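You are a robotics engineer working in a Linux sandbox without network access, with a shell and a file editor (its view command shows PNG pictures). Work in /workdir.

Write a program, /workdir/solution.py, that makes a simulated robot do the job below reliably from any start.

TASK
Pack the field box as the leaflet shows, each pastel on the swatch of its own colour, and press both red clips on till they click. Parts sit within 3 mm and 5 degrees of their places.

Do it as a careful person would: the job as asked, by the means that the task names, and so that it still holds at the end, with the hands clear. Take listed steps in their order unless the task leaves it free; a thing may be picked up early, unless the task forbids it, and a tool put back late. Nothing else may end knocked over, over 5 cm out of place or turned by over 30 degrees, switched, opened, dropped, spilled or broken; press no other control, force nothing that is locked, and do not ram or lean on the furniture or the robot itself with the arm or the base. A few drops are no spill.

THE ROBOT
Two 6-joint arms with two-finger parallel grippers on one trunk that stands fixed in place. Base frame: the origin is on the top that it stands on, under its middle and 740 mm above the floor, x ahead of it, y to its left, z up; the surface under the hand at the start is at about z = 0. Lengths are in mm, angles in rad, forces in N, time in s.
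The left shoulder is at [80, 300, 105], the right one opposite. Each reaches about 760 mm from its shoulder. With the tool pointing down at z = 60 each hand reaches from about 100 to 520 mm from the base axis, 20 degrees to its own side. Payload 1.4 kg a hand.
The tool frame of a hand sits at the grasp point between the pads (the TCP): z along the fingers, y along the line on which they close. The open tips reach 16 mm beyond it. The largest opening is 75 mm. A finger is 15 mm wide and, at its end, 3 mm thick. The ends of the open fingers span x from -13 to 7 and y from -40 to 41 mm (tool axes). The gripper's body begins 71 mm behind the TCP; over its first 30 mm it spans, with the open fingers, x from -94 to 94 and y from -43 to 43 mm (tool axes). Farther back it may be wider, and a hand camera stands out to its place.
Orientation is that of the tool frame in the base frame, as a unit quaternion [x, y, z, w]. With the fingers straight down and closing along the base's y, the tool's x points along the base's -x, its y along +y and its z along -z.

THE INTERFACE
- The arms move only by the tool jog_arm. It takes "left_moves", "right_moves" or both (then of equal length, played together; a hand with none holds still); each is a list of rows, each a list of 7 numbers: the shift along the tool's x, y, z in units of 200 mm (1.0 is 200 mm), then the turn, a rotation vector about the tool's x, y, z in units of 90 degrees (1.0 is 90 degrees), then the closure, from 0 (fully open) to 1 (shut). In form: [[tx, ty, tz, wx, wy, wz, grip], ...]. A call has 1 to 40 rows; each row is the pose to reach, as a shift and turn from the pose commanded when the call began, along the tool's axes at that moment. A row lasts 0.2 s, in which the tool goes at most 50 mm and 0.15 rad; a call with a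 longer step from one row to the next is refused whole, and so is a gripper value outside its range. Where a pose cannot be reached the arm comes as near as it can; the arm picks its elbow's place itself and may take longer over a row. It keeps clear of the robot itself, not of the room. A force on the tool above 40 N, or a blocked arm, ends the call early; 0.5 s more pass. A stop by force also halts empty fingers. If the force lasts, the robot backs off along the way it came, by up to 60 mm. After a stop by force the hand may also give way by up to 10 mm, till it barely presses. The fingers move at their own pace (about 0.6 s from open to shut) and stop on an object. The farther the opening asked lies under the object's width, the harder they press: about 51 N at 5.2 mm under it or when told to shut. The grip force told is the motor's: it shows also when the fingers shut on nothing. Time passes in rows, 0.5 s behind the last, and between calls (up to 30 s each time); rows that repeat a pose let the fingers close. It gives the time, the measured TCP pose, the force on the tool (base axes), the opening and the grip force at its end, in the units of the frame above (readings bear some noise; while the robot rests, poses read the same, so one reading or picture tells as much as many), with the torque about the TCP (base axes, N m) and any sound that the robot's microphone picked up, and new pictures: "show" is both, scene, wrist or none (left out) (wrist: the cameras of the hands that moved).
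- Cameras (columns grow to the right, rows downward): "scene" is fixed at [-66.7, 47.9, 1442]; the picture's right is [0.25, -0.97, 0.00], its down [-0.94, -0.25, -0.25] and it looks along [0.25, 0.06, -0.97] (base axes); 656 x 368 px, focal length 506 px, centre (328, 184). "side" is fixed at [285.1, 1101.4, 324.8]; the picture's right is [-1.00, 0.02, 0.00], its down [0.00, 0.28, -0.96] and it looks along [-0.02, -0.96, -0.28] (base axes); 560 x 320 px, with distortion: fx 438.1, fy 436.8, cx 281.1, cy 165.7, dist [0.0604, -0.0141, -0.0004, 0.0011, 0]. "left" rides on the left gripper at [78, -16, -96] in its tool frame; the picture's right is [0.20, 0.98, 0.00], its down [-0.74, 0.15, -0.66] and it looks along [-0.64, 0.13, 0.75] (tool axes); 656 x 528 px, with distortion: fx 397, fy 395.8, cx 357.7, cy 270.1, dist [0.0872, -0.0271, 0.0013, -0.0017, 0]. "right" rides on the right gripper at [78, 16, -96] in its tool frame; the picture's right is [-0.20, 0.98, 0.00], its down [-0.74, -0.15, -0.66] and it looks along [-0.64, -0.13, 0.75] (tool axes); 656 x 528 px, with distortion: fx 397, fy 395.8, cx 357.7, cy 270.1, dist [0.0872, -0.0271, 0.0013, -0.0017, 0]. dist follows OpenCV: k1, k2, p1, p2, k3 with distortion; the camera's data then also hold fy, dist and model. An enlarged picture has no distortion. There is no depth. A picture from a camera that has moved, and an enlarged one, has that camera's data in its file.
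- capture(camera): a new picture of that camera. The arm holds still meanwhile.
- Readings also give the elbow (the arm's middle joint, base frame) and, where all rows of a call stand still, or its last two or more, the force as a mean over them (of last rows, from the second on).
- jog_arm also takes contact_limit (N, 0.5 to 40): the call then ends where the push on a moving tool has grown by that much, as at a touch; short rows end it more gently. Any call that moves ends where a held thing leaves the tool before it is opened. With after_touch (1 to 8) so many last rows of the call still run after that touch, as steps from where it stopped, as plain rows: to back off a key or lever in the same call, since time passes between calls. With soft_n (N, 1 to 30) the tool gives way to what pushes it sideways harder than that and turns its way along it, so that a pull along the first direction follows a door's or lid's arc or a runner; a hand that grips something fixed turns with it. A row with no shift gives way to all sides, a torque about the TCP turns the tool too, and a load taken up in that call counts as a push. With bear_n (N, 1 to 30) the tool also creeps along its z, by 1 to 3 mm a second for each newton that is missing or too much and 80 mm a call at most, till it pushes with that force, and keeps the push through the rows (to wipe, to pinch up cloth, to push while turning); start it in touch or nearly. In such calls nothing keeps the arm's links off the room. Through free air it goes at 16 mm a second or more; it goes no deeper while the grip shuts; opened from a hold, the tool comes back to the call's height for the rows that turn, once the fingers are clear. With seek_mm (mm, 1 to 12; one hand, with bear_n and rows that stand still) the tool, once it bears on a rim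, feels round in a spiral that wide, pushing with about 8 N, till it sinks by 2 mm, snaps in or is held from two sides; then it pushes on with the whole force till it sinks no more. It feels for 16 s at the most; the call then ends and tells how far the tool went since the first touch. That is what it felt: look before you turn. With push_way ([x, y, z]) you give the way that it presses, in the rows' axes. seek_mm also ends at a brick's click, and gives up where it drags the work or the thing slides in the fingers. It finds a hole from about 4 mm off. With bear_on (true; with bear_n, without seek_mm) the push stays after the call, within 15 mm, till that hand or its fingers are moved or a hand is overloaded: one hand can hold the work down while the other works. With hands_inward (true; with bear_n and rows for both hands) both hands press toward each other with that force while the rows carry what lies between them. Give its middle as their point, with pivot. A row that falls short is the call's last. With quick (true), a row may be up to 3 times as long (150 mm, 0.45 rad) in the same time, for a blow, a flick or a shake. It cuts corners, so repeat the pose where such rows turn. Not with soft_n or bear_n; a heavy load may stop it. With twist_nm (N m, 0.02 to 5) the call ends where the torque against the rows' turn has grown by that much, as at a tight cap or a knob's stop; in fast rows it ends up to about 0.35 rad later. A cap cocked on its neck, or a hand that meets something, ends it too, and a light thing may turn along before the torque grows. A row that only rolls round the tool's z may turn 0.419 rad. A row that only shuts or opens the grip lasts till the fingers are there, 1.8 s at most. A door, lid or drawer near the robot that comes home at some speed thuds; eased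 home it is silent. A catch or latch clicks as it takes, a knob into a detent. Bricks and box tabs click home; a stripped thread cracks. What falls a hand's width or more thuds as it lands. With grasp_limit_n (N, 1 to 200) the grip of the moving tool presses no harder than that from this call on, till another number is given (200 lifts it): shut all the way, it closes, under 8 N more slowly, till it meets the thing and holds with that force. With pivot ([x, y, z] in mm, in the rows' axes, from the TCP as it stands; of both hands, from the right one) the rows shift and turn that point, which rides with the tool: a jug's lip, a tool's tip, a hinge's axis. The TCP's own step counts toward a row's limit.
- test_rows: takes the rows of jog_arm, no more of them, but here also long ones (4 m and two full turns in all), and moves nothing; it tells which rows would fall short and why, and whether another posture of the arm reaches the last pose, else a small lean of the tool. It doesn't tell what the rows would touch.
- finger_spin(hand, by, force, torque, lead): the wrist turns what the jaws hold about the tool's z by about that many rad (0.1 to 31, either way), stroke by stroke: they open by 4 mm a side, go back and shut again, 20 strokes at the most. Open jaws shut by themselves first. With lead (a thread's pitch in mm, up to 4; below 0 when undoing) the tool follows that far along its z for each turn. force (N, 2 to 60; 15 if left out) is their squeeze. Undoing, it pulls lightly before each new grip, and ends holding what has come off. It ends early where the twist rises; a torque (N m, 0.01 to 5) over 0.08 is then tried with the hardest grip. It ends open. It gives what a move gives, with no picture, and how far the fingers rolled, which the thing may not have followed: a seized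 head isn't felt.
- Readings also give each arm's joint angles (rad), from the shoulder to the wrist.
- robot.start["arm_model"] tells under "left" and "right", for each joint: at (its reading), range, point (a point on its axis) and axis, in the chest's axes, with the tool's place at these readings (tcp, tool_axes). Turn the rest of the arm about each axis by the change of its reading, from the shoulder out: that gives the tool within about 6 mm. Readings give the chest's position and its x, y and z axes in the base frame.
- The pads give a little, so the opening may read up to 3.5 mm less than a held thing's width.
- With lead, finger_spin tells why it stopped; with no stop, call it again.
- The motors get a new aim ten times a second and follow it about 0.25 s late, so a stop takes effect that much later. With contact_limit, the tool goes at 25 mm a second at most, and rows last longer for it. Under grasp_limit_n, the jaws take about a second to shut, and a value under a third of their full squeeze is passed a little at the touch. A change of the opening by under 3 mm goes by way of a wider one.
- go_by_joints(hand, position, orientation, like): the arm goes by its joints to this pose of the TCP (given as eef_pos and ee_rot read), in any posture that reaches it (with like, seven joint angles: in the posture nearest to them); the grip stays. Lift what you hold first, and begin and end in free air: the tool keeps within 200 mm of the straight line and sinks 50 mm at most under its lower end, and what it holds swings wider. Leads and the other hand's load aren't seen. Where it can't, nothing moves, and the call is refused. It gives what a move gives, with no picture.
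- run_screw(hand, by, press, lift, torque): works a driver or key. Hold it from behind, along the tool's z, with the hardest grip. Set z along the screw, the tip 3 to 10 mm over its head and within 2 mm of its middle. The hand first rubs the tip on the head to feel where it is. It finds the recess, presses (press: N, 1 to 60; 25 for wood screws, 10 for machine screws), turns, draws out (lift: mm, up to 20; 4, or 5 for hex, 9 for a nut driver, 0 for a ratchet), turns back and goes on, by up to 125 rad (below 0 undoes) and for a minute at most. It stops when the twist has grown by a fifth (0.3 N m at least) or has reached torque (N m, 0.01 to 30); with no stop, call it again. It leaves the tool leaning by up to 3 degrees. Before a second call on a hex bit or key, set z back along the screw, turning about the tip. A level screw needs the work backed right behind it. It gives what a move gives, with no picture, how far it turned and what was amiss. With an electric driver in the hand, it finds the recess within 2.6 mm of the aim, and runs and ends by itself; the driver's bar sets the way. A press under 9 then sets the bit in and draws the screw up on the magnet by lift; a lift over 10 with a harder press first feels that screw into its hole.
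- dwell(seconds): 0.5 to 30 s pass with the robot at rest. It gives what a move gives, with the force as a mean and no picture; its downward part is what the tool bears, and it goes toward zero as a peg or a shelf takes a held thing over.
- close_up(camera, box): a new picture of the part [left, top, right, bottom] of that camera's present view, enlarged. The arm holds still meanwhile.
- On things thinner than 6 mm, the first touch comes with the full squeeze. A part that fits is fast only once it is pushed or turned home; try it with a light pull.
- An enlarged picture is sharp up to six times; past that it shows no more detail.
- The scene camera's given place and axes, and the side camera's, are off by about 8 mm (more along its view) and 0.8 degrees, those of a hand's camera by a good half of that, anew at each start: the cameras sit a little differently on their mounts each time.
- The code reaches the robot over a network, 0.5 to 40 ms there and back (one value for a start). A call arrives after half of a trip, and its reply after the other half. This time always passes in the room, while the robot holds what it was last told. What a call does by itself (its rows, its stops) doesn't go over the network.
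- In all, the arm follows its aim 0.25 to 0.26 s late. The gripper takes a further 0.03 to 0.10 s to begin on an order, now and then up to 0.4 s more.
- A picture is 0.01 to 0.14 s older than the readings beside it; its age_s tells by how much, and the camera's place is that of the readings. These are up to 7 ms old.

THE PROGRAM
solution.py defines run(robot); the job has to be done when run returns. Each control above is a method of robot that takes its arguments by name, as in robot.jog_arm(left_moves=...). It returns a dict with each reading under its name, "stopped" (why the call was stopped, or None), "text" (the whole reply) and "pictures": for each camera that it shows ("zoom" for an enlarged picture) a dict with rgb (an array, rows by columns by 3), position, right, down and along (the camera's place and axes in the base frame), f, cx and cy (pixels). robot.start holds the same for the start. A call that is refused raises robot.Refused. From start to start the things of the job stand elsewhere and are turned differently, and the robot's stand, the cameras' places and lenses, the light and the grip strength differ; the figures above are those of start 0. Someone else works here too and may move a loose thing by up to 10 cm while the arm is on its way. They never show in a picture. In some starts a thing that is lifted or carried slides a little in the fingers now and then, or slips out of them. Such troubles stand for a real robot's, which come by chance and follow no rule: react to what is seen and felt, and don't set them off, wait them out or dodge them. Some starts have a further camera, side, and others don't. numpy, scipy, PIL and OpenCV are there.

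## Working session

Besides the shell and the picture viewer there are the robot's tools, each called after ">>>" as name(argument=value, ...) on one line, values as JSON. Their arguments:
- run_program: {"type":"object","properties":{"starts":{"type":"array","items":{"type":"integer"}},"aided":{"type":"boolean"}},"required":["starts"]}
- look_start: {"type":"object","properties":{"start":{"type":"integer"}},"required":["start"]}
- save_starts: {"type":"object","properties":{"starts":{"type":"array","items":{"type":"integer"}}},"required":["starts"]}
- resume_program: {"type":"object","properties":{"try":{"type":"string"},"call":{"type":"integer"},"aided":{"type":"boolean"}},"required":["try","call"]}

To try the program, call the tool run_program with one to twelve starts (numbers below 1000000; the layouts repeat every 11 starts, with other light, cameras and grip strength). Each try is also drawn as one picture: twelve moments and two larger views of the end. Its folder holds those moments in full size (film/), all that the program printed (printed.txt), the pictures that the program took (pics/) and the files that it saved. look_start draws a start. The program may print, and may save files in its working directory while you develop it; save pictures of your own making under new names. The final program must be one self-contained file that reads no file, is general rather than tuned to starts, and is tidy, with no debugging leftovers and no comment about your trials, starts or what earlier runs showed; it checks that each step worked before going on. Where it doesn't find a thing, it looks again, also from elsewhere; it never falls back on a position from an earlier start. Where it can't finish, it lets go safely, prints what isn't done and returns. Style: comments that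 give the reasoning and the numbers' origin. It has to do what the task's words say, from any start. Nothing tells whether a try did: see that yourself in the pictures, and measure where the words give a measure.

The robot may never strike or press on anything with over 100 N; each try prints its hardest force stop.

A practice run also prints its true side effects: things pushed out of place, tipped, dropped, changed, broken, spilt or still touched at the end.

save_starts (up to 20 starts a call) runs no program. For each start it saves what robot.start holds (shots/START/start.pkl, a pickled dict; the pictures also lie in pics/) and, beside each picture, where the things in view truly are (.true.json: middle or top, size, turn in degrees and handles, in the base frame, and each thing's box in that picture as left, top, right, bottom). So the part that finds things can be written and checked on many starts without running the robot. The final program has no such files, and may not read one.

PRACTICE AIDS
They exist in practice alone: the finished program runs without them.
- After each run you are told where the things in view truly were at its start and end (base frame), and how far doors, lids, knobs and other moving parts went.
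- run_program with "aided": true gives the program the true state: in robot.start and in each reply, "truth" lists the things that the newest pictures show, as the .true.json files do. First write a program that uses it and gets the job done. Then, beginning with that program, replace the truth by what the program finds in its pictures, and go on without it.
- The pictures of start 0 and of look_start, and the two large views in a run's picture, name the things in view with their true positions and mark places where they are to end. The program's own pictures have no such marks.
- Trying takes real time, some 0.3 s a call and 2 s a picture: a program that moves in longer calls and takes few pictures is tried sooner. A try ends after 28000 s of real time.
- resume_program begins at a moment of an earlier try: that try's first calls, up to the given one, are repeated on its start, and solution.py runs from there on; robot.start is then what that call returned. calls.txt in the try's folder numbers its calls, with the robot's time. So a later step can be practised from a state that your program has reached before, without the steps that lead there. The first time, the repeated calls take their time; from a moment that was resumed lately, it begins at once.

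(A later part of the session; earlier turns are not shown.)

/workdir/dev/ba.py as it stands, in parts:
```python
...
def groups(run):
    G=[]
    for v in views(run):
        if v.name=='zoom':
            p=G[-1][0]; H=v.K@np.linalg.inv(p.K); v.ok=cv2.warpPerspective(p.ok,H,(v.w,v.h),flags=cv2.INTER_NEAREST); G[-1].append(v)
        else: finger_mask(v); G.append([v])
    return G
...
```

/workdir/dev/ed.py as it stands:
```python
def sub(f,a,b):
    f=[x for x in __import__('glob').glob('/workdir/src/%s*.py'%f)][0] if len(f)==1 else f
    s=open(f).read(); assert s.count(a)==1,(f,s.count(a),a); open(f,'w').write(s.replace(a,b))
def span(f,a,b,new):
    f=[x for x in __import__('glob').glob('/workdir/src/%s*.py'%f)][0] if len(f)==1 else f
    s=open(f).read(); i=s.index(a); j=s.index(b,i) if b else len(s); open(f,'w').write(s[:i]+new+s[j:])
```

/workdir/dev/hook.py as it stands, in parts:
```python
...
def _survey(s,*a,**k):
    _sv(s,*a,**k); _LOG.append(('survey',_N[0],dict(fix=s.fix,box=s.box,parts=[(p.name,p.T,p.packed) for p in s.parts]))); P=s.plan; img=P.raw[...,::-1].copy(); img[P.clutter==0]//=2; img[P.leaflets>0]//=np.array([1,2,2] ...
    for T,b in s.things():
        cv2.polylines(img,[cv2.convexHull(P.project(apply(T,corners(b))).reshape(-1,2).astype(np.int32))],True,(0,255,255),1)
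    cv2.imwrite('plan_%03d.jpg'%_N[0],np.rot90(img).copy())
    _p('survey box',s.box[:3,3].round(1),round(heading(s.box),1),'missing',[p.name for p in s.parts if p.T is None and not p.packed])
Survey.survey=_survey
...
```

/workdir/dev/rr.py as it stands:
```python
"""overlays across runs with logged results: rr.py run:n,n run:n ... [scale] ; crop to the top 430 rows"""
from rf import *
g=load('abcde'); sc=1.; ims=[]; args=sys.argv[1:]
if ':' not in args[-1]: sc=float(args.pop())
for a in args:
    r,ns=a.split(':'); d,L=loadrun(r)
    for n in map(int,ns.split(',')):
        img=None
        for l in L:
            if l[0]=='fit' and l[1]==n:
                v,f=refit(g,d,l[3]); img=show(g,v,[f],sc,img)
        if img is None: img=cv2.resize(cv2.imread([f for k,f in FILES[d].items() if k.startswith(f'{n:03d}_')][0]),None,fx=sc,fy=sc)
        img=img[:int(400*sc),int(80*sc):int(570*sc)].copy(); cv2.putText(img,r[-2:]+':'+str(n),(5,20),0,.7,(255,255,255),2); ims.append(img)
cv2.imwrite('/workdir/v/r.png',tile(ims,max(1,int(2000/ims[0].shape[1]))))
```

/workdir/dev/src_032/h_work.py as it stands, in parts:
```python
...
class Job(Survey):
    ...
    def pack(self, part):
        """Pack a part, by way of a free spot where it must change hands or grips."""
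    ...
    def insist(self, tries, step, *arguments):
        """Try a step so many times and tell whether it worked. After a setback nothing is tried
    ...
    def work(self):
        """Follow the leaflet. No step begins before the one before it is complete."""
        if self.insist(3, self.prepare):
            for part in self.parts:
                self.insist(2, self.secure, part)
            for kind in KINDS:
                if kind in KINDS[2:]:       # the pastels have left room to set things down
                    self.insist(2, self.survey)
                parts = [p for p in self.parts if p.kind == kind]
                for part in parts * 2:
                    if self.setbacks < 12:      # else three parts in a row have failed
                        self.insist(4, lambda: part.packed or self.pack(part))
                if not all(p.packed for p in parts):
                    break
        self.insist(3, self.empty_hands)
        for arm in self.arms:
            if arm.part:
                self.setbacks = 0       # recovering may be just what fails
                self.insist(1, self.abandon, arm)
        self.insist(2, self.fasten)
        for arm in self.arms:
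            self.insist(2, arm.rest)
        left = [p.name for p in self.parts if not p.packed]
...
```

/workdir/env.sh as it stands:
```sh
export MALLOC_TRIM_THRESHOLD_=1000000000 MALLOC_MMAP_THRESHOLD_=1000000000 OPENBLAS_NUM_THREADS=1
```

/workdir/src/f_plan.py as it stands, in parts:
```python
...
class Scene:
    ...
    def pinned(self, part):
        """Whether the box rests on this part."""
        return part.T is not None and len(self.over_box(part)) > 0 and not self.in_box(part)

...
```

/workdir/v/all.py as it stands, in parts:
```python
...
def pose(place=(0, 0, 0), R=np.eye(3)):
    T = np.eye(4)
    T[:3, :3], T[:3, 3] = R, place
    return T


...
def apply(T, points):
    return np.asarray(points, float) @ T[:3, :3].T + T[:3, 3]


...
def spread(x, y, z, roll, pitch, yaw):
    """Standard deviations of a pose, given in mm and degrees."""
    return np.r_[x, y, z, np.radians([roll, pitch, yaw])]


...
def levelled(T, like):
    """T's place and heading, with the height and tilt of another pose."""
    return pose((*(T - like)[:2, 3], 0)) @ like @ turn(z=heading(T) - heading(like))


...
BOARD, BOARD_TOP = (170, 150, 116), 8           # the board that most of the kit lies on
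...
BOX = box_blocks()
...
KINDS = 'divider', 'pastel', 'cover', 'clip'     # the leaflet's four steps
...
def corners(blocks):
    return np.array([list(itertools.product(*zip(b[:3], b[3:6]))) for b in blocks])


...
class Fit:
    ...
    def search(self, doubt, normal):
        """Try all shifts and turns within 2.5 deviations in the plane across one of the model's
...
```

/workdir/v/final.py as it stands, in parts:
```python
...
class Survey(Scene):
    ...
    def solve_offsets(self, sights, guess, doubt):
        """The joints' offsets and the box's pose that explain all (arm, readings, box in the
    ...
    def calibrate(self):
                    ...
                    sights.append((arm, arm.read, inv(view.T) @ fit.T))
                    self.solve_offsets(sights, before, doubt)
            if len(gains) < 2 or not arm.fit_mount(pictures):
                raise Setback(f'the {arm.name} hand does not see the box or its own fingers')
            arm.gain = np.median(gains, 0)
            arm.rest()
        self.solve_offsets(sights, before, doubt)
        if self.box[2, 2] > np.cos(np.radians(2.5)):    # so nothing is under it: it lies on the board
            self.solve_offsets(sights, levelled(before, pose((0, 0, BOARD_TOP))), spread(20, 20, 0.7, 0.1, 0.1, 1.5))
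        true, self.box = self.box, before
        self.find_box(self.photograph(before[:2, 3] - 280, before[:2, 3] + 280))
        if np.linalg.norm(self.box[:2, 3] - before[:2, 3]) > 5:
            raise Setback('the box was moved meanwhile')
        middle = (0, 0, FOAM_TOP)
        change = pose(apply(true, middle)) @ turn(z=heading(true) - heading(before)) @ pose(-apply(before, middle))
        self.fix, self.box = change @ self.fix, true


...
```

View /workdir/v/r.png

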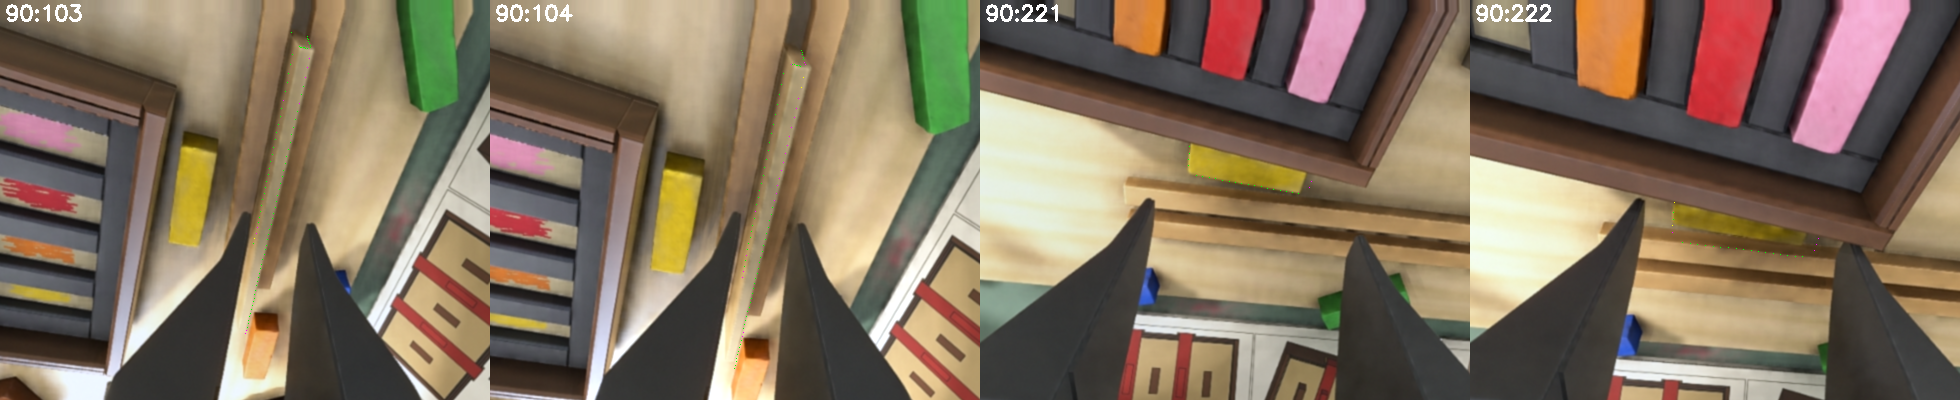

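```bash
cd /workdir/dev; . ../env.sh; rm -rf src_034; cp -r ../src src_034; cat > e94.py <<'E'
from ed import *
sub('g','''            self.solve_offsets(sights, levelled(before, pose((0, 0, BOARD_TOP))), spread(20, 20, 0.7, 0.1, 0.1, 1.5))
''','''            lying, doubt = pose((0, 0, BOARD_TOP)), spread(20, 20, 0.7, 0.1, 0.1, 1.5)
        else:                                           # its lowest corner is on the board or the table
            low = apply(self.box, corners(BOX)[0])[:, 2].min()
            lying, doubt = pose((0, 0, BOARD_TOP / 2 - low)) @ self.box, spread(20, 20, 2, 1, 1, 1.5)
        self.solve_offsets(sights, levelled(before, lying), doubt)
''')
span('h','''        if self.insist(3, self.prepare):
''','''        self.insist(3, self.empty_hands)''','''        ready = self.insist(3, self.prepare)
        if ready:
            propped = any(self.pinned(part) for part in self.parts)
            for part in self.parts:
                self.insist(2, self.secure, part)
            if propped:                 # now that it lies level, the box is a better gauge for the arms
                ready = self.insist(3, self.prepare)
        for kind in KINDS if ready else []:
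            if kind in KINDS[2:]:       # the pastels have left room to set things down
                self.insist(2, self.survey)
            parts = [p for p in self.parts if p.kind == kind]
            for part in parts * 2:
                if self.setbacks < 12:  # else three parts in a row have failed
                    self.insist(4, lambda: part.packed or self.pack(part))
            if not all(p.packed for p in parts):
                break
''')
E
PYTHONPATH=. python3 e94.py; cd ..; ./build.sh ""; sed -n '/def work/,$p' src/h_work.py | head -32; grep -n "def sightings" -A45 src/d_find.py
```

```text
2065 solution.py
    def work(self):
        """Follow the leaflet. No step begins before the one before it is complete."""
        ready = self.insist(3, self.prepare)
        if ready:
            propped = any(self.pinned(part) for part in self.parts)
            for part in self.parts:
                self.insist(2, self.secure, part)
            if propped:                 # now that it lies level, the box is a better gauge for the arms
                ready = self.insist(3, self.prepare)
        for kind in KINDS if ready else []:
            if kind in KINDS[2:]:       # the pastels have left room to set things down
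                self.insist(2, self.survey)
            parts = [p for p in self.parts if p.kind == kind]
            for part in parts * 2:
                if self.setbacks < 12:  # else three parts in a row have failed
                    self.insist(4, lambda: part.packed or self.pack(part))
            if not all(p.packed for p in parts):
                break
        self.insist(3, self.empty_hands)
        for arm in self.arms:
            if arm.part:
                self.setbacks = 0       # recovering may be just what fails
                self.insist(1, self.abandon, arm)
        self.insist(2, self.fasten)
        for arm in self.arms:
            self.insist(2, arm.rest)
        left = [p.name for p in self.parts if not p.packed]
        if left:
            print('Not packed:', ', '.join(left))
        elif self.fastened() < len(self.presses):
            print('All is packed, but a clip has not clicked.')
        else:
284:def sightings(plan, parts):
285-    """Where the plan shows these parts of one kind: a pose or None for each."""
286-    model = parts[0]
287-    patch, surround = top_points(model), ring(model.blocks)
288-    colours = np.array([p.mark[6:9] for p in parts])
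289-    found = []
290-    for shape, T in plan.rectangles(model.mark, 250 if model.kind in ('pastel', 'cover') else 60):
291-        colour, mottle = paint(plan, apply(T, patch))
292-        # Bare ground round it tells a part from pictures on the leaflets and from the box.
293-        cost = 8 * (1 - shape) + 8 * max(0.55 - plan.ground_shares(apply(T, surround)).sum(), 0)
294-        if colour is not None:
295-            found.append((cost + min(mottle, 3) + min(colour_distance(colour, colours).min(), 3), cost, colour, T))
296-    kept = []
297-    for _, cost, colour, T in sorted(found, key=lambda f: f[0])[:3 * len(parts) + 10]:
298-        blocks = pastel_blocks(colour) if model.kind == 'pastel' else model.blocks
299-        fit = fit_blocks([plan], blocks, plan.grounded(T, blocks), spread(2.5, 2, 1, 2, 3, 3), reach=3)
300-        colour, mottle = paint(plan, apply(fit.T, patch))
301-        if colour is not None:
302-            # A shadow's edge mottles a true part too, so much mottle counts little more than some.
303-            kept.append((cost + 2.2 * np.log1p(mottle) + 8 * (1 - fit.support), colour, fit.T))
304-    kept.sort(key=lambda f: f[0] + colour_distance(f[1], colours).min())
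305-    apart = []
306-    for cost, colour, T in kept:
307-        size = model.blocks[:, 3:5].max(0) * [1.7, 1.5] + [0, 3]
308-        if all((abs(apply(inv(other), T[:3, 3])[:2]) > size).any() for _, _, other in apart):
309-            apart.append((cost, colour, T))
310-    costs = np.array([cost + colour_distance(colour, colours) for cost, colour, _ in apart]).reshape(-1, len(parts))
311-    for column, part in enumerate(parts):
312-        for row, (_, _, T) in enumerate(apart):
313-            # Parts that look alike keep their places; a place that a hand found empty is doubted.
314-            costs[row, column] -= 0.2 * (part.T is not None and np.linalg.norm(gap(part.T, T)[:3]) < 20)
315-            costs[row, column] += 3 * sum(np.linalg.norm(place - T[:2, 3]) < 12 for place in part.absent)
316-    costs = np.vstack([costs, np.full((len(parts),) * 2, 11.0)])        # rows for "not seen"
317-    rows, columns = linear_sum_assignment(costs)
318-    poses = [None] * len(parts)
319-    for row, column in zip(rows, columns):
320-        poses[column] = apart[row][2] if row < len(apart) else None
321-    return poses
322-
323-
```

>>> run_program(starts=[90,101,112,123])

```text
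start 90: the program ran to its end; ended at 1330 s after 471 calls; force stops 0; side effects: none; picture: runs/035_start90/film.png
truly, at the start (base frame, mm): field box middle [239.0, 104.0, 33.0], turned 176.0 degrees; chunky pastel middle [400.0, 111.0, 17.0], turned -94.0 degrees; chunky pastel middle [457.0, -8.0, 17.0], turned -90.0 degrees; chunky pastel middle [553.0, -50.0, 9.0], turned -180.0 degrees; chunky pastel middle [179.0, -132.0, 9.0], turned 79.0 degrees; chunky pastel middle [491.0, 199.0, 17.0], turned -57.0 degrees; chunky pastel middle [330.0, -9.0, 17.0], turned 80.0 degrees; chunky pastel middle [500.0, 36.0, 17.0], turned 105.0 degrees; chunky pastel middle [488.0, -176.0, 17.0], turned 143.0 degrees; chunky pastel middle [256.0, -13.0, 17.0], turned 48.0 degrees; chunky pastel middle [377.0, -72.0, 17.0], turned -169.0 degrees; chunky pastel middle [288.0, -95.0, 17.0], turned -67.0 degrees; chunky pastel middle [473.0, -102.0, 17.0], turned -150.0 degrees; foam-lined cover middle [332.0, 281.0, 22.0], turned 90.0 degrees; foam-lined cover middle [355.0, 450.0, 22.0], turned 0.0 degrees; foam-lined cover middle [463.0, 450.0, 22.0], turned 0.0 degrees
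truly, at the end (base frame, mm): field box middle [235.0, 96.0, 27.0], turned 172.0 degrees; chunky pastel middle [324.0, 67.0, 28.0], turned 173.0 degrees; chunky pastel middle [327.0, 101.0, 28.0], turned -9.0 degrees; chunky pastel middle [333.0, 132.0, 28.0], turned 172.0 degrees; chunky pastel middle [228.0, 46.0, 27.0], turned -8.0 degrees; chunky pastel middle [232.0, 79.0, 27.0], turned 172.0 degrees; chunky pastel middle [238.0, 113.0, 27.0], turned -8.0 degrees; chunky pastel middle [137.0, 59.0, 26.0], turned 172.0 degrees; chunky pastel middle [142.0, 92.0, 26.0], turned 173.0 degrees; chunky pastel middle [146.0, 125.0, 26.0], turned 173.0 degrees; chunky pastel middle [151.0, 158.0, 26.0], turned 172.0 degrees; foam-lined cover middle [326.0, 84.0, 51.0], turned -8.0 degrees; foam-lined cover middle [233.0, 96.0, 50.0], turned -8.0 degrees; foam-lined cover middle [143.0, 108.0, 48.0], turned -8.0 degrees; divider middle [280.0, 90.0, 31.0], turned -8.0 degrees; divider middle [189.0, 102.0, 29.0], turned -8.0 degrees
Setback: the fingers missed the clip 2
All is packed, and both clips have clicked.
calls 471 real 1073 cpu 182

start 101: the program ran to its end; ended at 1284 s after 438 calls; force stops 0; side effects: none; picture: runs/035_start101/film.png
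truly, at the start (base frame, mm): field box middle [239.0, 104.0, 33.0], turned 176.0 degrees; chunky pastel middle [400.0, 111.0, 17.0], turned -94.0 degrees; chunky pastel middle [457.0, -8.0, 17.0], turned -90.0 degrees; chunky pastel middle [553.0, -50.0, 9.0], turned -180.0 degrees; chunky pastel middle [179.0, -132.0, 9.0], turned 79.0 degrees; chunky pastel middle [491.0, 199.0, 17.0], turned -57.0 degrees; chunky pastel middle [330.0, -9.0, 17.0], turned 80.0 degrees; chunky pastel middle [500.0, 36.0, 17.0], turned 105.0 degrees; chunky pastel middle [488.0, -176.0, 17.0], turned 143.0 degrees; chunky pastel middle [256.0, -13.0, 17.0], turned 48.0 degrees; chunky pastel middle [377.0, -72.0, 17.0], turned -169.0 degrees; chunky pastel middle [288.0, -95.0, 17.0], turned -67.0 degrees; chunky pastel middle [473.0, -102.0, 17.0], turned -150.0 degrees; foam-lined cover middle [332.0, 281.0, 22.0], turned 90.0 degrees; foam-lined cover middle [355.0, 450.0, 22.0], turned 0.0 degrees; foam-lined cover middle [463.0, 450.0, 22.0], turned 0.0 degrees
truly, at the end (base frame, mm): field box middle [236.0, 98.0, 27.0], turned 173.0 degrees; chunky pastel middle [326.0, 71.0, 28.0], turned 174.0 degrees; chunky pastel middle [329.0, 104.0, 28.0], turned 173.0 degrees; chunky pastel middle [334.0, 135.0, 28.0], turned 172.0 degrees; chunky pastel middle [230.0, 49.0, 27.0], turned -8.0 degrees; chunky pastel middle [235.0, 83.0, 27.0], turned 172.0 degrees; chunky pastel middle [238.0, 115.0, 27.0], turned -8.0 degrees; chunky pastel middle [243.0, 148.0, 27.0], turned -7.0 degrees; chunky pastel middle [139.0, 61.0, 26.0], turned 172.0 degrees; chunky pastel middle [144.0, 94.0, 26.0], turned 173.0 degrees; chunky pastel middle [148.0, 126.0, 26.0], turned 173.0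 degrees; foam-lined cover middle [327.0, 87.0, 51.0], turned -7.0 degrees; foam-lined cover middle [144.0, 110.0, 48.0], turned -7.0 degrees; foam-lined cover middle [236.0, 97.0, 50.0], turned -7.0 degrees; divider middle [191.0, 104.0, 29.0], turned -7.0 degrees; divider middle [282.0, 93.0, 31.0], turned -7.0 degrees
All is packed, and both clips have clicked.
calls 438 real 1047 cpu 180

start 112: the program ran to its end; ended at 1511 s after 509 calls; force stops 0; side effects: none; picture: runs/035_start112/film.png
truly, at the start (base frame, mm): field box middle [239.0, 104.0, 33.0], turned 176.0 degrees; chunky pastel middle [400.0, 111.0, 17.0], turned -94.0 degrees; chunky pastel middle [457.0, -8.0, 17.0], turned -90.0 degrees; chunky pastel middle [553.0, -50.0, 9.0], turned -180.0 degrees; chunky pastel middle [179.0, -132.0, 9.0], turned 79.0 degrees; chunky pastel middle [491.0, 199.0, 17.0], turned -57.0 degrees; chunky pastel middle [330.0, -9.0, 17.0], turned 80.0 degrees; chunky pastel middle [500.0, 36.0, 17.0], turned 105.0 degrees; chunky pastel middle [488.0, -176.0, 17.0], turned 143.0 degrees; chunky pastel middle [256.0, -13.0, 17.0], turned 48.0 degrees; chunky pastel middle [377.0, -72.0, 17.0], turned -169.0 degrees; chunky pastel middle [288.0, -95.0, 17.0], turned -67.0 degrees; chunky pastel middle [473.0, -102.0, 17.0], turned -150.0 degrees; foam-lined cover middle [332.0, 281.0, 22.0], turned 90.0 degrees; foam-lined cover middle [355.0, 450.0, 22.0], turned 0.0 degrees; foam-lined cover middle [463.0, 450.0, 22.0], turned 0.0 degrees
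truly, at the end (base frame, mm): field box middle [236.0, 98.0, 27.0], turned 173.0 degrees; chunky pastel middle [326.0, 70.0, 28.0], turned 173.0 degrees; chunky pastel middle [329.0, 102.0, 28.0], turned -8.0 degrees; chunky pastel middle [333.0, 135.0, 28.0], turned 172.0 degrees; chunky pastel middle [229.0, 48.0, 27.0], turned -8.0 degrees; chunky pastel middle [235.0, 82.0, 27.0], turned 172.0 degrees; chunky pastel middle [239.0, 115.0, 27.0], turned -7.0 degrees; chunky pastel middle [243.0, 147.0, 27.0], turned -7.0 degrees; chunky pastel middle [137.0, 60.0, 26.0], turned 173.0 degrees; chunky pastel middle [147.0, 125.0, 26.0], turned 173.0 degrees; chunky pastel middle [151.0, 159.0, 26.0], turned 173.0 degrees; foam-lined cover middle [327.0, 86.0, 51.0], turned -8.0 degrees; foam-lined cover middle [236.0, 98.0, 50.0], turned -8.0 degrees; foam-lined cover middle [144.0, 111.0, 48.0], turned -7.0 degrees; divider middle [282.0, 92.0, 31.0], turned 173.0 degrees; divider middle [190.0, 103.0, 29.0], turned -7.0 degrees
Setback: the right arm was stopped: stopped in row 8 (right hand): the held thing left the tool; the commanded pose is now the measured one
Setback: the right arm was stopped: stopped in row 7 (right hand): the held thing left the tool; the commanded pose is now the measured one
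All is packed, and both clips have clicked.
calls 509 real 1217 cpu 216

start 123: the program ran to its end; ended at 1271 s after 451 calls; force stops 0; side effects: none; picture: runs/035_start123/film.png
truly, at the start (base frame, mm): field box middle [239.0, 104.0, 33.0], turned 176.0 degrees; chunky pastel middle [400.0, 111.0, 17.0], turned -94.0 degrees; chunky pastel middle [457.0, -8.0, 17.0], turned -90.0 degrees; chunky pastel middle [553.0, -50.0, 9.0], turned -180.0 degrees; chunky pastel middle [179.0, -132.0, 9.0], turned 79.0 degrees; chunky pastel middle [491.0, 199.0, 17.0], turned -57.0 degrees; chunky pastel middle [330.0, -9.0, 17.0], turned 80.0 degrees; chunky pastel middle [500.0, 36.0, 17.0], turned 105.0 degrees; chunky pastel middle [488.0, -176.0, 17.0], turned 143.0 degrees; chunky pastel middle [256.0, -13.0, 17.0], turned 48.0 degrees; chunky pastel middle [377.0, -72.0, 17.0], turned -169.0 degrees; chunky pastel middle [288.0, -95.0, 17.0], turned -67.0 degrees; chunky pastel middle [473.0, -102.0, 17.0], turned -150.0 degrees; foam-lined cover middle [332.0, 281.0, 22.0], turned 90.0 degrees; foam-lined cover middle [355.0, 450.0, 22.0], turned 0.0 degrees; foam-lined cover middle [463.0, 450.0, 22.0], turned 0.0 degrees
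truly, at the end (base frame, mm): field box middle [235.0, 95.0, 27.0], turned 172.0 degrees; chunky pastel middle [319.0, 34.0, 28.0], turned -8.0 degrees; chunky pastel middle [324.0, 67.0, 28.0], turned 172.0 degrees; chunky pastel middle [328.0, 100.0, 28.0], turned -8.0 degrees; chunky pastel middle [333.0, 131.0, 28.0], turned 172.0 degrees; chunky pastel middle [229.0, 46.0, 27.0], turned -8.0 degrees; chunky pastel middle [233.0, 79.0, 27.0], turned 171.0 degrees; chunky pastel middle [238.0, 112.0, 27.0], turned 172.0 degrees; chunky pastel middle [241.0, 145.0, 27.0], turned -8.0 degrees; chunky pastel middle [136.0, 58.0, 26.0], turned 172.0 degrees; chunky pastel middle [142.0, 91.0, 26.0], turned 173.0 degrees; chunky pastel middle [146.0, 125.0, 26.0], turned 173.0 degrees; chunky pastel middle [151.0, 157.0, 26.0], turned 173.0 degrees; foam-lined cover middle [325.0, 83.0, 51.0], turned -8.0 degrees; foam-lined cover middle [234.0, 95.0, 50.0], turned -8.0 degrees; foam-lined cover middle [143.0, 107.0, 48.0], turned -8.0 degrees
All is packed, and both clips have clicked.
calls 451 real 1038 cpu 177
```

```bash
cd /workdir/dev; . ../env.sh; for s in ../runs/035*; do echo $s; grep -E "survey box" $s/trace.txt | sed 's/ missing.*//; s/survey box//' | tr '\n' ' '; echo; grep -E "MISSED|SOUND|HUNT" $s/trace.txt | cut -c1-60 | tr '\n' ';'; echo; done; grep "fingers missed" -B8 -A0 ../runs/035_start90/trace.txt | sed 's/ sd (.*//' | cut -c1-150; grep -A12 "fingers missed" ../runs/035_start90/trace.txt | grep -c . ; grep -E "grip 45|CHOOSE clip" ../runs/035_start90/trace.txt; N=$(grep "fingers missed" -B8 ../runs/035_start90/trace.txt | grep "fit sight" | sed 's/^\[\([0-9]*\)\].*/\1/' | uniq | tr '\n' ',' | sed 's/,$//'); python3 rr.py 035_start90:$N
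```

```text
../runs/035_start101
[11]  [233.2  85.8  20.3] -4.4 [35]  [237.4 101.5  14.2] 175.1 [55]  [233.8  96.2   8.4] 172.5 [62]  [233.8  96.2   8.7] 172.5 [84]  [233.6  97.2   8.3] 172.5 [347]  [233.3  97.4   7.9] 172.5 [397]  [233.   97.3   7.4] 172.6 
[154] MISSED red pastel 3.3 8.1;
../runs/035_start112
[11]  [227.9 109.1   3.8] -3.9 [37]  [236.6 102.   15.7] 175.2 [78]  [233.2  95.8   8.2] 172.5 [85]  [233.2  95.9   8.5] 172.5 [107]  [233.2  96.5   8.3] 172.3 [252]  [233.3  96.6   7.6] 172.2 [342]  [233.1  96.8   8.1] 172.2 [415]  [233.1  96.6   7.8] 172.3 [467]  [232.9  96.8   7.4] 172.0 
[37] HUNT yellow pastel;[58] HUNT found [208. 566.   5.] [ 19. -15. -89.];[312] MISSED green pastel 2.3 7.5;[314] MISSED green pastel 3.3 8.1;
../runs/035_start123
[13]  [254.8 107.1   8.4] -4.4 [40]  [236.2 101.7  13.6] 174.9 [62]  [231.7  94.6   8.1] 171.6 [71]  [231.8  94.6   8.2] 171.6 [96]  [232.4  94.5   8. ] 171.3 [358]  [231.7  94.4   8.4] 171.7 [411]  [231.5  94.    7.8] 171.6 

../runs/035_start90
[13]  [223.1  92.8   3.9] -4.5 [38]  [235.8 102.1  13.7] 175.0 [60]  [231.1  95.1   7.7] 171.7 [69]  [231.1  95.1   7.5] 171.7 [93]  [232.2  94.7   7.6] 171.7 [355]  [231.8  94.7   7.4] 171.8 [409]  [232.2  94.5   6.6] 171.8 [449]  [232.2  94.5   6.1] 171.9 

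[429] CHOOSE clip 2 right at [ 293. -179.    7.] side 90 pitch 0 cost 0.0 open 64 room 52.0
[431] r approach<pick n28 at [ 294. -179.  101.] err (0.9 0.6 0.5 | -0.1 -0.1 0.1) F [1. 1. 1.] w64.4 t1239
[431]   fit sight<approach sup 0.67 n222 d (0.1 -0.2 0.2 | 1.8 0.6 1.1)
[432] r close_in<pick n10 at [ 293. -180.   65.] err (-0.3 0.8 0.8 | 0.0 -0.1 0.1) F [ 0. -0.  0.] w64.4 t1242
[432]   fit sight<close_in sup 0.31 n213 d (-0.2 2.0 0.3 | 0.6 -0.8 -0.3)
[432]   fit sight<close_in sup 0.29 n211 d (-1.0 3.4 -1.7 | 1.2 -0.1 0.1)
[433] r close_in<pick n11 at [ 294. -180.   56.] err (0.6 0.9 10.3 | 0.3 -0.8 -0.1) F [-1.  0.  7.] w64.3 t1245
[435] r grip 45 at [ 305. -179.   56.] w0.8 f0
[435] SETBACK the fingers missed the clip 2
13
[410] CHOOSE clip 1 left at [341. 657.  -0.] side 90 pitch -10 cost 0.7 open 64 room 32.3
[416] l grip 45 at [344. 660.  36.] w49.1 f40
[429] CHOOSE clip 2 right at [ 293. -179.    7.] side 90 pitch 0 cost 0.0 open 64 room 52.0
[435] r grip 45 at [ 305. -179.   56.] w0.8 f0
[450] CHOOSE clip 2 right at [ 320. -178.    8.] side 270 pitch 0 cost 0.0 open 64 room 27.7
[455] r grip 45 at [ 321. -178.   45.] w49.0 f41
```

View /workdir/v/r.png

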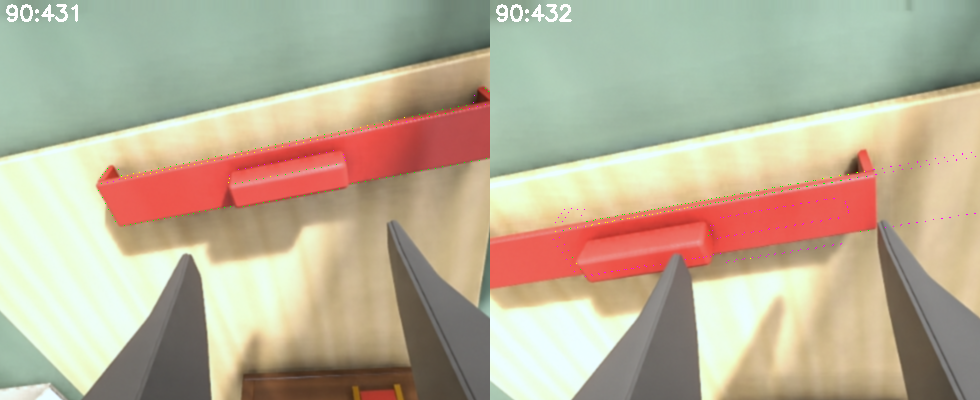

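```bash
cd /workdir/dev; . ../env.sh; cat > t95.py <<'E'
import glob,re,numpy as np
rows=[];poor=[];tot=0
for d in sorted(glob.glob('/workdir/runs/03[1-5]*')):
    T=open(d+'/trace.txt').read().split('\n')
    for k,l in enumerate(T):
        if re.search(r' grip (15|30|45) ',l):
            p=T[k-1]; m=re.search(r'err \((\S+) (\S+) (\S+) \|.*F \[(.*?)\]',p)
            if not m: continue
            e=np.array(m.groups()[:3],float); ok='missed' not in T[k+1]; tot+=1
            rows.append((e[2],np.hypot(*e[:2]),m[4],ok,d[-11:],l[:40]))
            s=[];j=k-2
            while 'fit sight' in T[j]: s.append(float(re.search(r'sup (\S+)',T[j])[1])); j-=1
            a=[x for x in T[max(j-6,0):j] if 'fit sight<approach' in x]
            if not s or max(s)<.45: poor.append((d[-11:],l[:42],s,[re.search(r'sup (\S+)',x)[1] for x in a],ok))
print(tot,np.percentile([r[0] for r in rows],[0,1,50,99,100]))
for r in sorted(rows,reverse=True)[:8]: print(r)
print(len(poor),'none in view',sum(not p[2] for p in poor))
for p in poor:
    if p[2]: print(p)
E
python3 t95.py; grep -n "HUNT" -B3 -A3 ../runs/035_start112/trace.txt | sed 's/ sd (.*//' | cut -c1-150 | tail -22
```

```text
1007 [-4.5   -2.794  0.1    3.1   10.3  ]
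(np.float64(10.3), np.float64(1.0816653826391969), '-1.  0.  7.', False, '035_start90', '[435] r grip 45 at [ 305. -179.   56.] w')
(np.float64(4.2), np.float64(1.5620499351813308), ' 0.  1. -1.', True, '031_start56', '[255] r grip 15 at [560. -75.  22.] w17.')
(np.float64(4.2), np.float64(1.0), '0. 0. 0.', True, '032_start74', '[287] l grip 15 at [308. -87.  40.] w16.')
(np.float64(4.1), np.float64(1.6278820596099708), '-2.  1. -0.', True, '032_start85', '[226] l grip 15 at [450.   8.  35.] w16.')
(np.float64(3.7), np.float64(1.4560219778561037), ' 6. -4.  2.', True, '032_start96', '[233] l grip 15 at [451.  10.  38.] w16.')
(np.float64(3.5), np.float64(1.94164878389476), '-2. -0. -0.', True, '35_start101', '[137] r grip 15 at [547. -55.  18.] w17.')
(np.float64(3.4), np.float64(1.063014581273465), '-1. -0. -1.', True, '033_start68', '[112] r grip 15 at [546. -54.  22.] w16.')
(np.float64(3.2), np.float64(1.503329637837291), '-1.  1.  0.', True, '031_start58', '[283] l grip 15 at [508. -18.  33.] w16.')
3 none in view 2
('035_start90', '[435] r grip 45 at [ 305. -179.   56.] w0.', [0.29, 0.31], ['0.67'], False)
34-[28] offsets [-1.2  1.4 -1.5  1.4  2.1  0.1] [ 0.   1.  -0.5  1.5 -1.6  1.5] box [236.7 102.1  15.4] [ -5.7   2.9 175.2]
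35-[32] l rest<survey n19 at [-147.  531.  170.] err (-0.5 -0.9 0.4 | -0.0 0.1 0.1) F [ 1. -1. -0.] w75.1 t118
36-[37] survey box [236.6 102.   15.7] 175.2 missing ['yellow pastel']
37:[37] HUNT yellow pastel
38-[39] l hunt<locate n45 at [237. 103. 131.] err (0.9 1.4 1.3 | 0.1 0.0 0.2) F [-0.  0. -0.] w75.1 t139
39-[39]   fit spot<hunt sup 0.67 n31 d (1.2 -0.9 2.6 | 15.2 2.6 0.6)
40-[39]   fit spot<hunt sup 0.53 n54 d (1.5 -1.0 1.9 | 16.6 2.5 -0.6)
--
85-[58]   fit spot<hunt sup 0.79 n56 d (0.9 3.3 1.3 | 21.6 0.1 -13.4)
86-[58]   fit spot<hunt sup 0.15 n72 d (0.0 2.6 -1.8 | -6.8 -3.2 -2.4)
87-[58]   fit spot<hunt sup 0.16 n67 d (2.0 0.2 -1.7 | 1.2 -4.6 1.0)
88:[58] HUNT found [208. 566.   5.] [ 19. -15. -89.]
89-[59] CHOOSE teal pastel left at [327. -12.   8.] side 0 pitch 0 cost 0.0 open 31 room 10.4
90-[61] l approach<pick n36 at [326. -11. 103.] err (-0.3 0.2 -0.8 | 0.0 -0.1 0.1) F [ 0. -1.  1.] w31.1 t242
91-[61]   fit sight<approach sup 0.98 n35 d (-1.2 -2.5 -0.8 | -0.6 0.1 0.3)
```

```bash
cd /workdir/dev; . ../env.sh; grep -E "hunt<locate|spot<hunt sup 0.[6-9]" ../runs/035_start112/trace.txt | sed 's/ sd (.*//; s/ err .*//' | cut -c1-110; python3 rr.py 035_start112:39,41,58 >/dev/null; sed -n '/^def paint/,/^def sightings/p' ../src/d_find.py
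```

```text
[39] l hunt<locate n45 at [237. 103. 131.]
[39]   fit spot<hunt sup 0.67 n31 d (1.2 -0.9 2.6 | 15.2 2.6 0.6)
[40] l hunt<locate n15 at [289.  51. 129.]
[43] r hunt<locate n32 at [109.  52. 129.]
[46] l hunt<locate n23 at [291. 249. 130.]
[47] l hunt<locate n17 at [198. 157. 130.]
[48] l hunt<locate n21 at [445.  67. 132.]
[49] l hunt<locate n19 at [ 268. -100.  131.]
[50] l hunt<locate n23 at [470. 248. 129.]
[52] l hunt<locate n23 at [ 109. -144.  132.]
[55] r hunt<locate n26 at [ 469. -144.  130.]
[57] l hunt<locate n15 at [290. 445. 128.]
[57]   fit spot<hunt sup 0.79 n29 d (1.9 4.6 4.0 | 7.6 6.2 -11.4)
[58] l hunt<locate n18 at [126. 489. 129.]
[58]   fit spot<hunt sup 0.79 n56 d (0.9 3.3 1.3 | 21.6 0.1 -13.4)
def paint(view, points):
    """The colour of a patch and how mottled it is (1: as by grain), or None if it is mostly hidden.
    A part is of one colour all over, which tells it from swatches and print."""
    seen = view.colours(view.project(points[view.sees(points)]))
    if len(seen) < 0.35 * len(points):
        return None, np.inf
    colour = np.median(seen, 0)
    return colour, np.percentile(np.linalg.norm(seen - colour, axis=1), 75) / (0.06 * colour.max() + 5)


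def sightings(plan, parts):Traceback (most recent call last):
  File "/workdir/dev/rr.py", line 12, in <module>
    if img is None: img=cv2.resize(cv2.imread([f for k,f in FILES[d].items() if k.startswith(f'{n:03d}_')][0]),None,fx=sc,fy=sc)
                                              ~~~~~~~~~~~~~~~~~~~~~~~~~~~~~~~~~~~~~~~~~~~~~~~~~~~~~~~~~~~~^^^
IndexError: list index out of range
```

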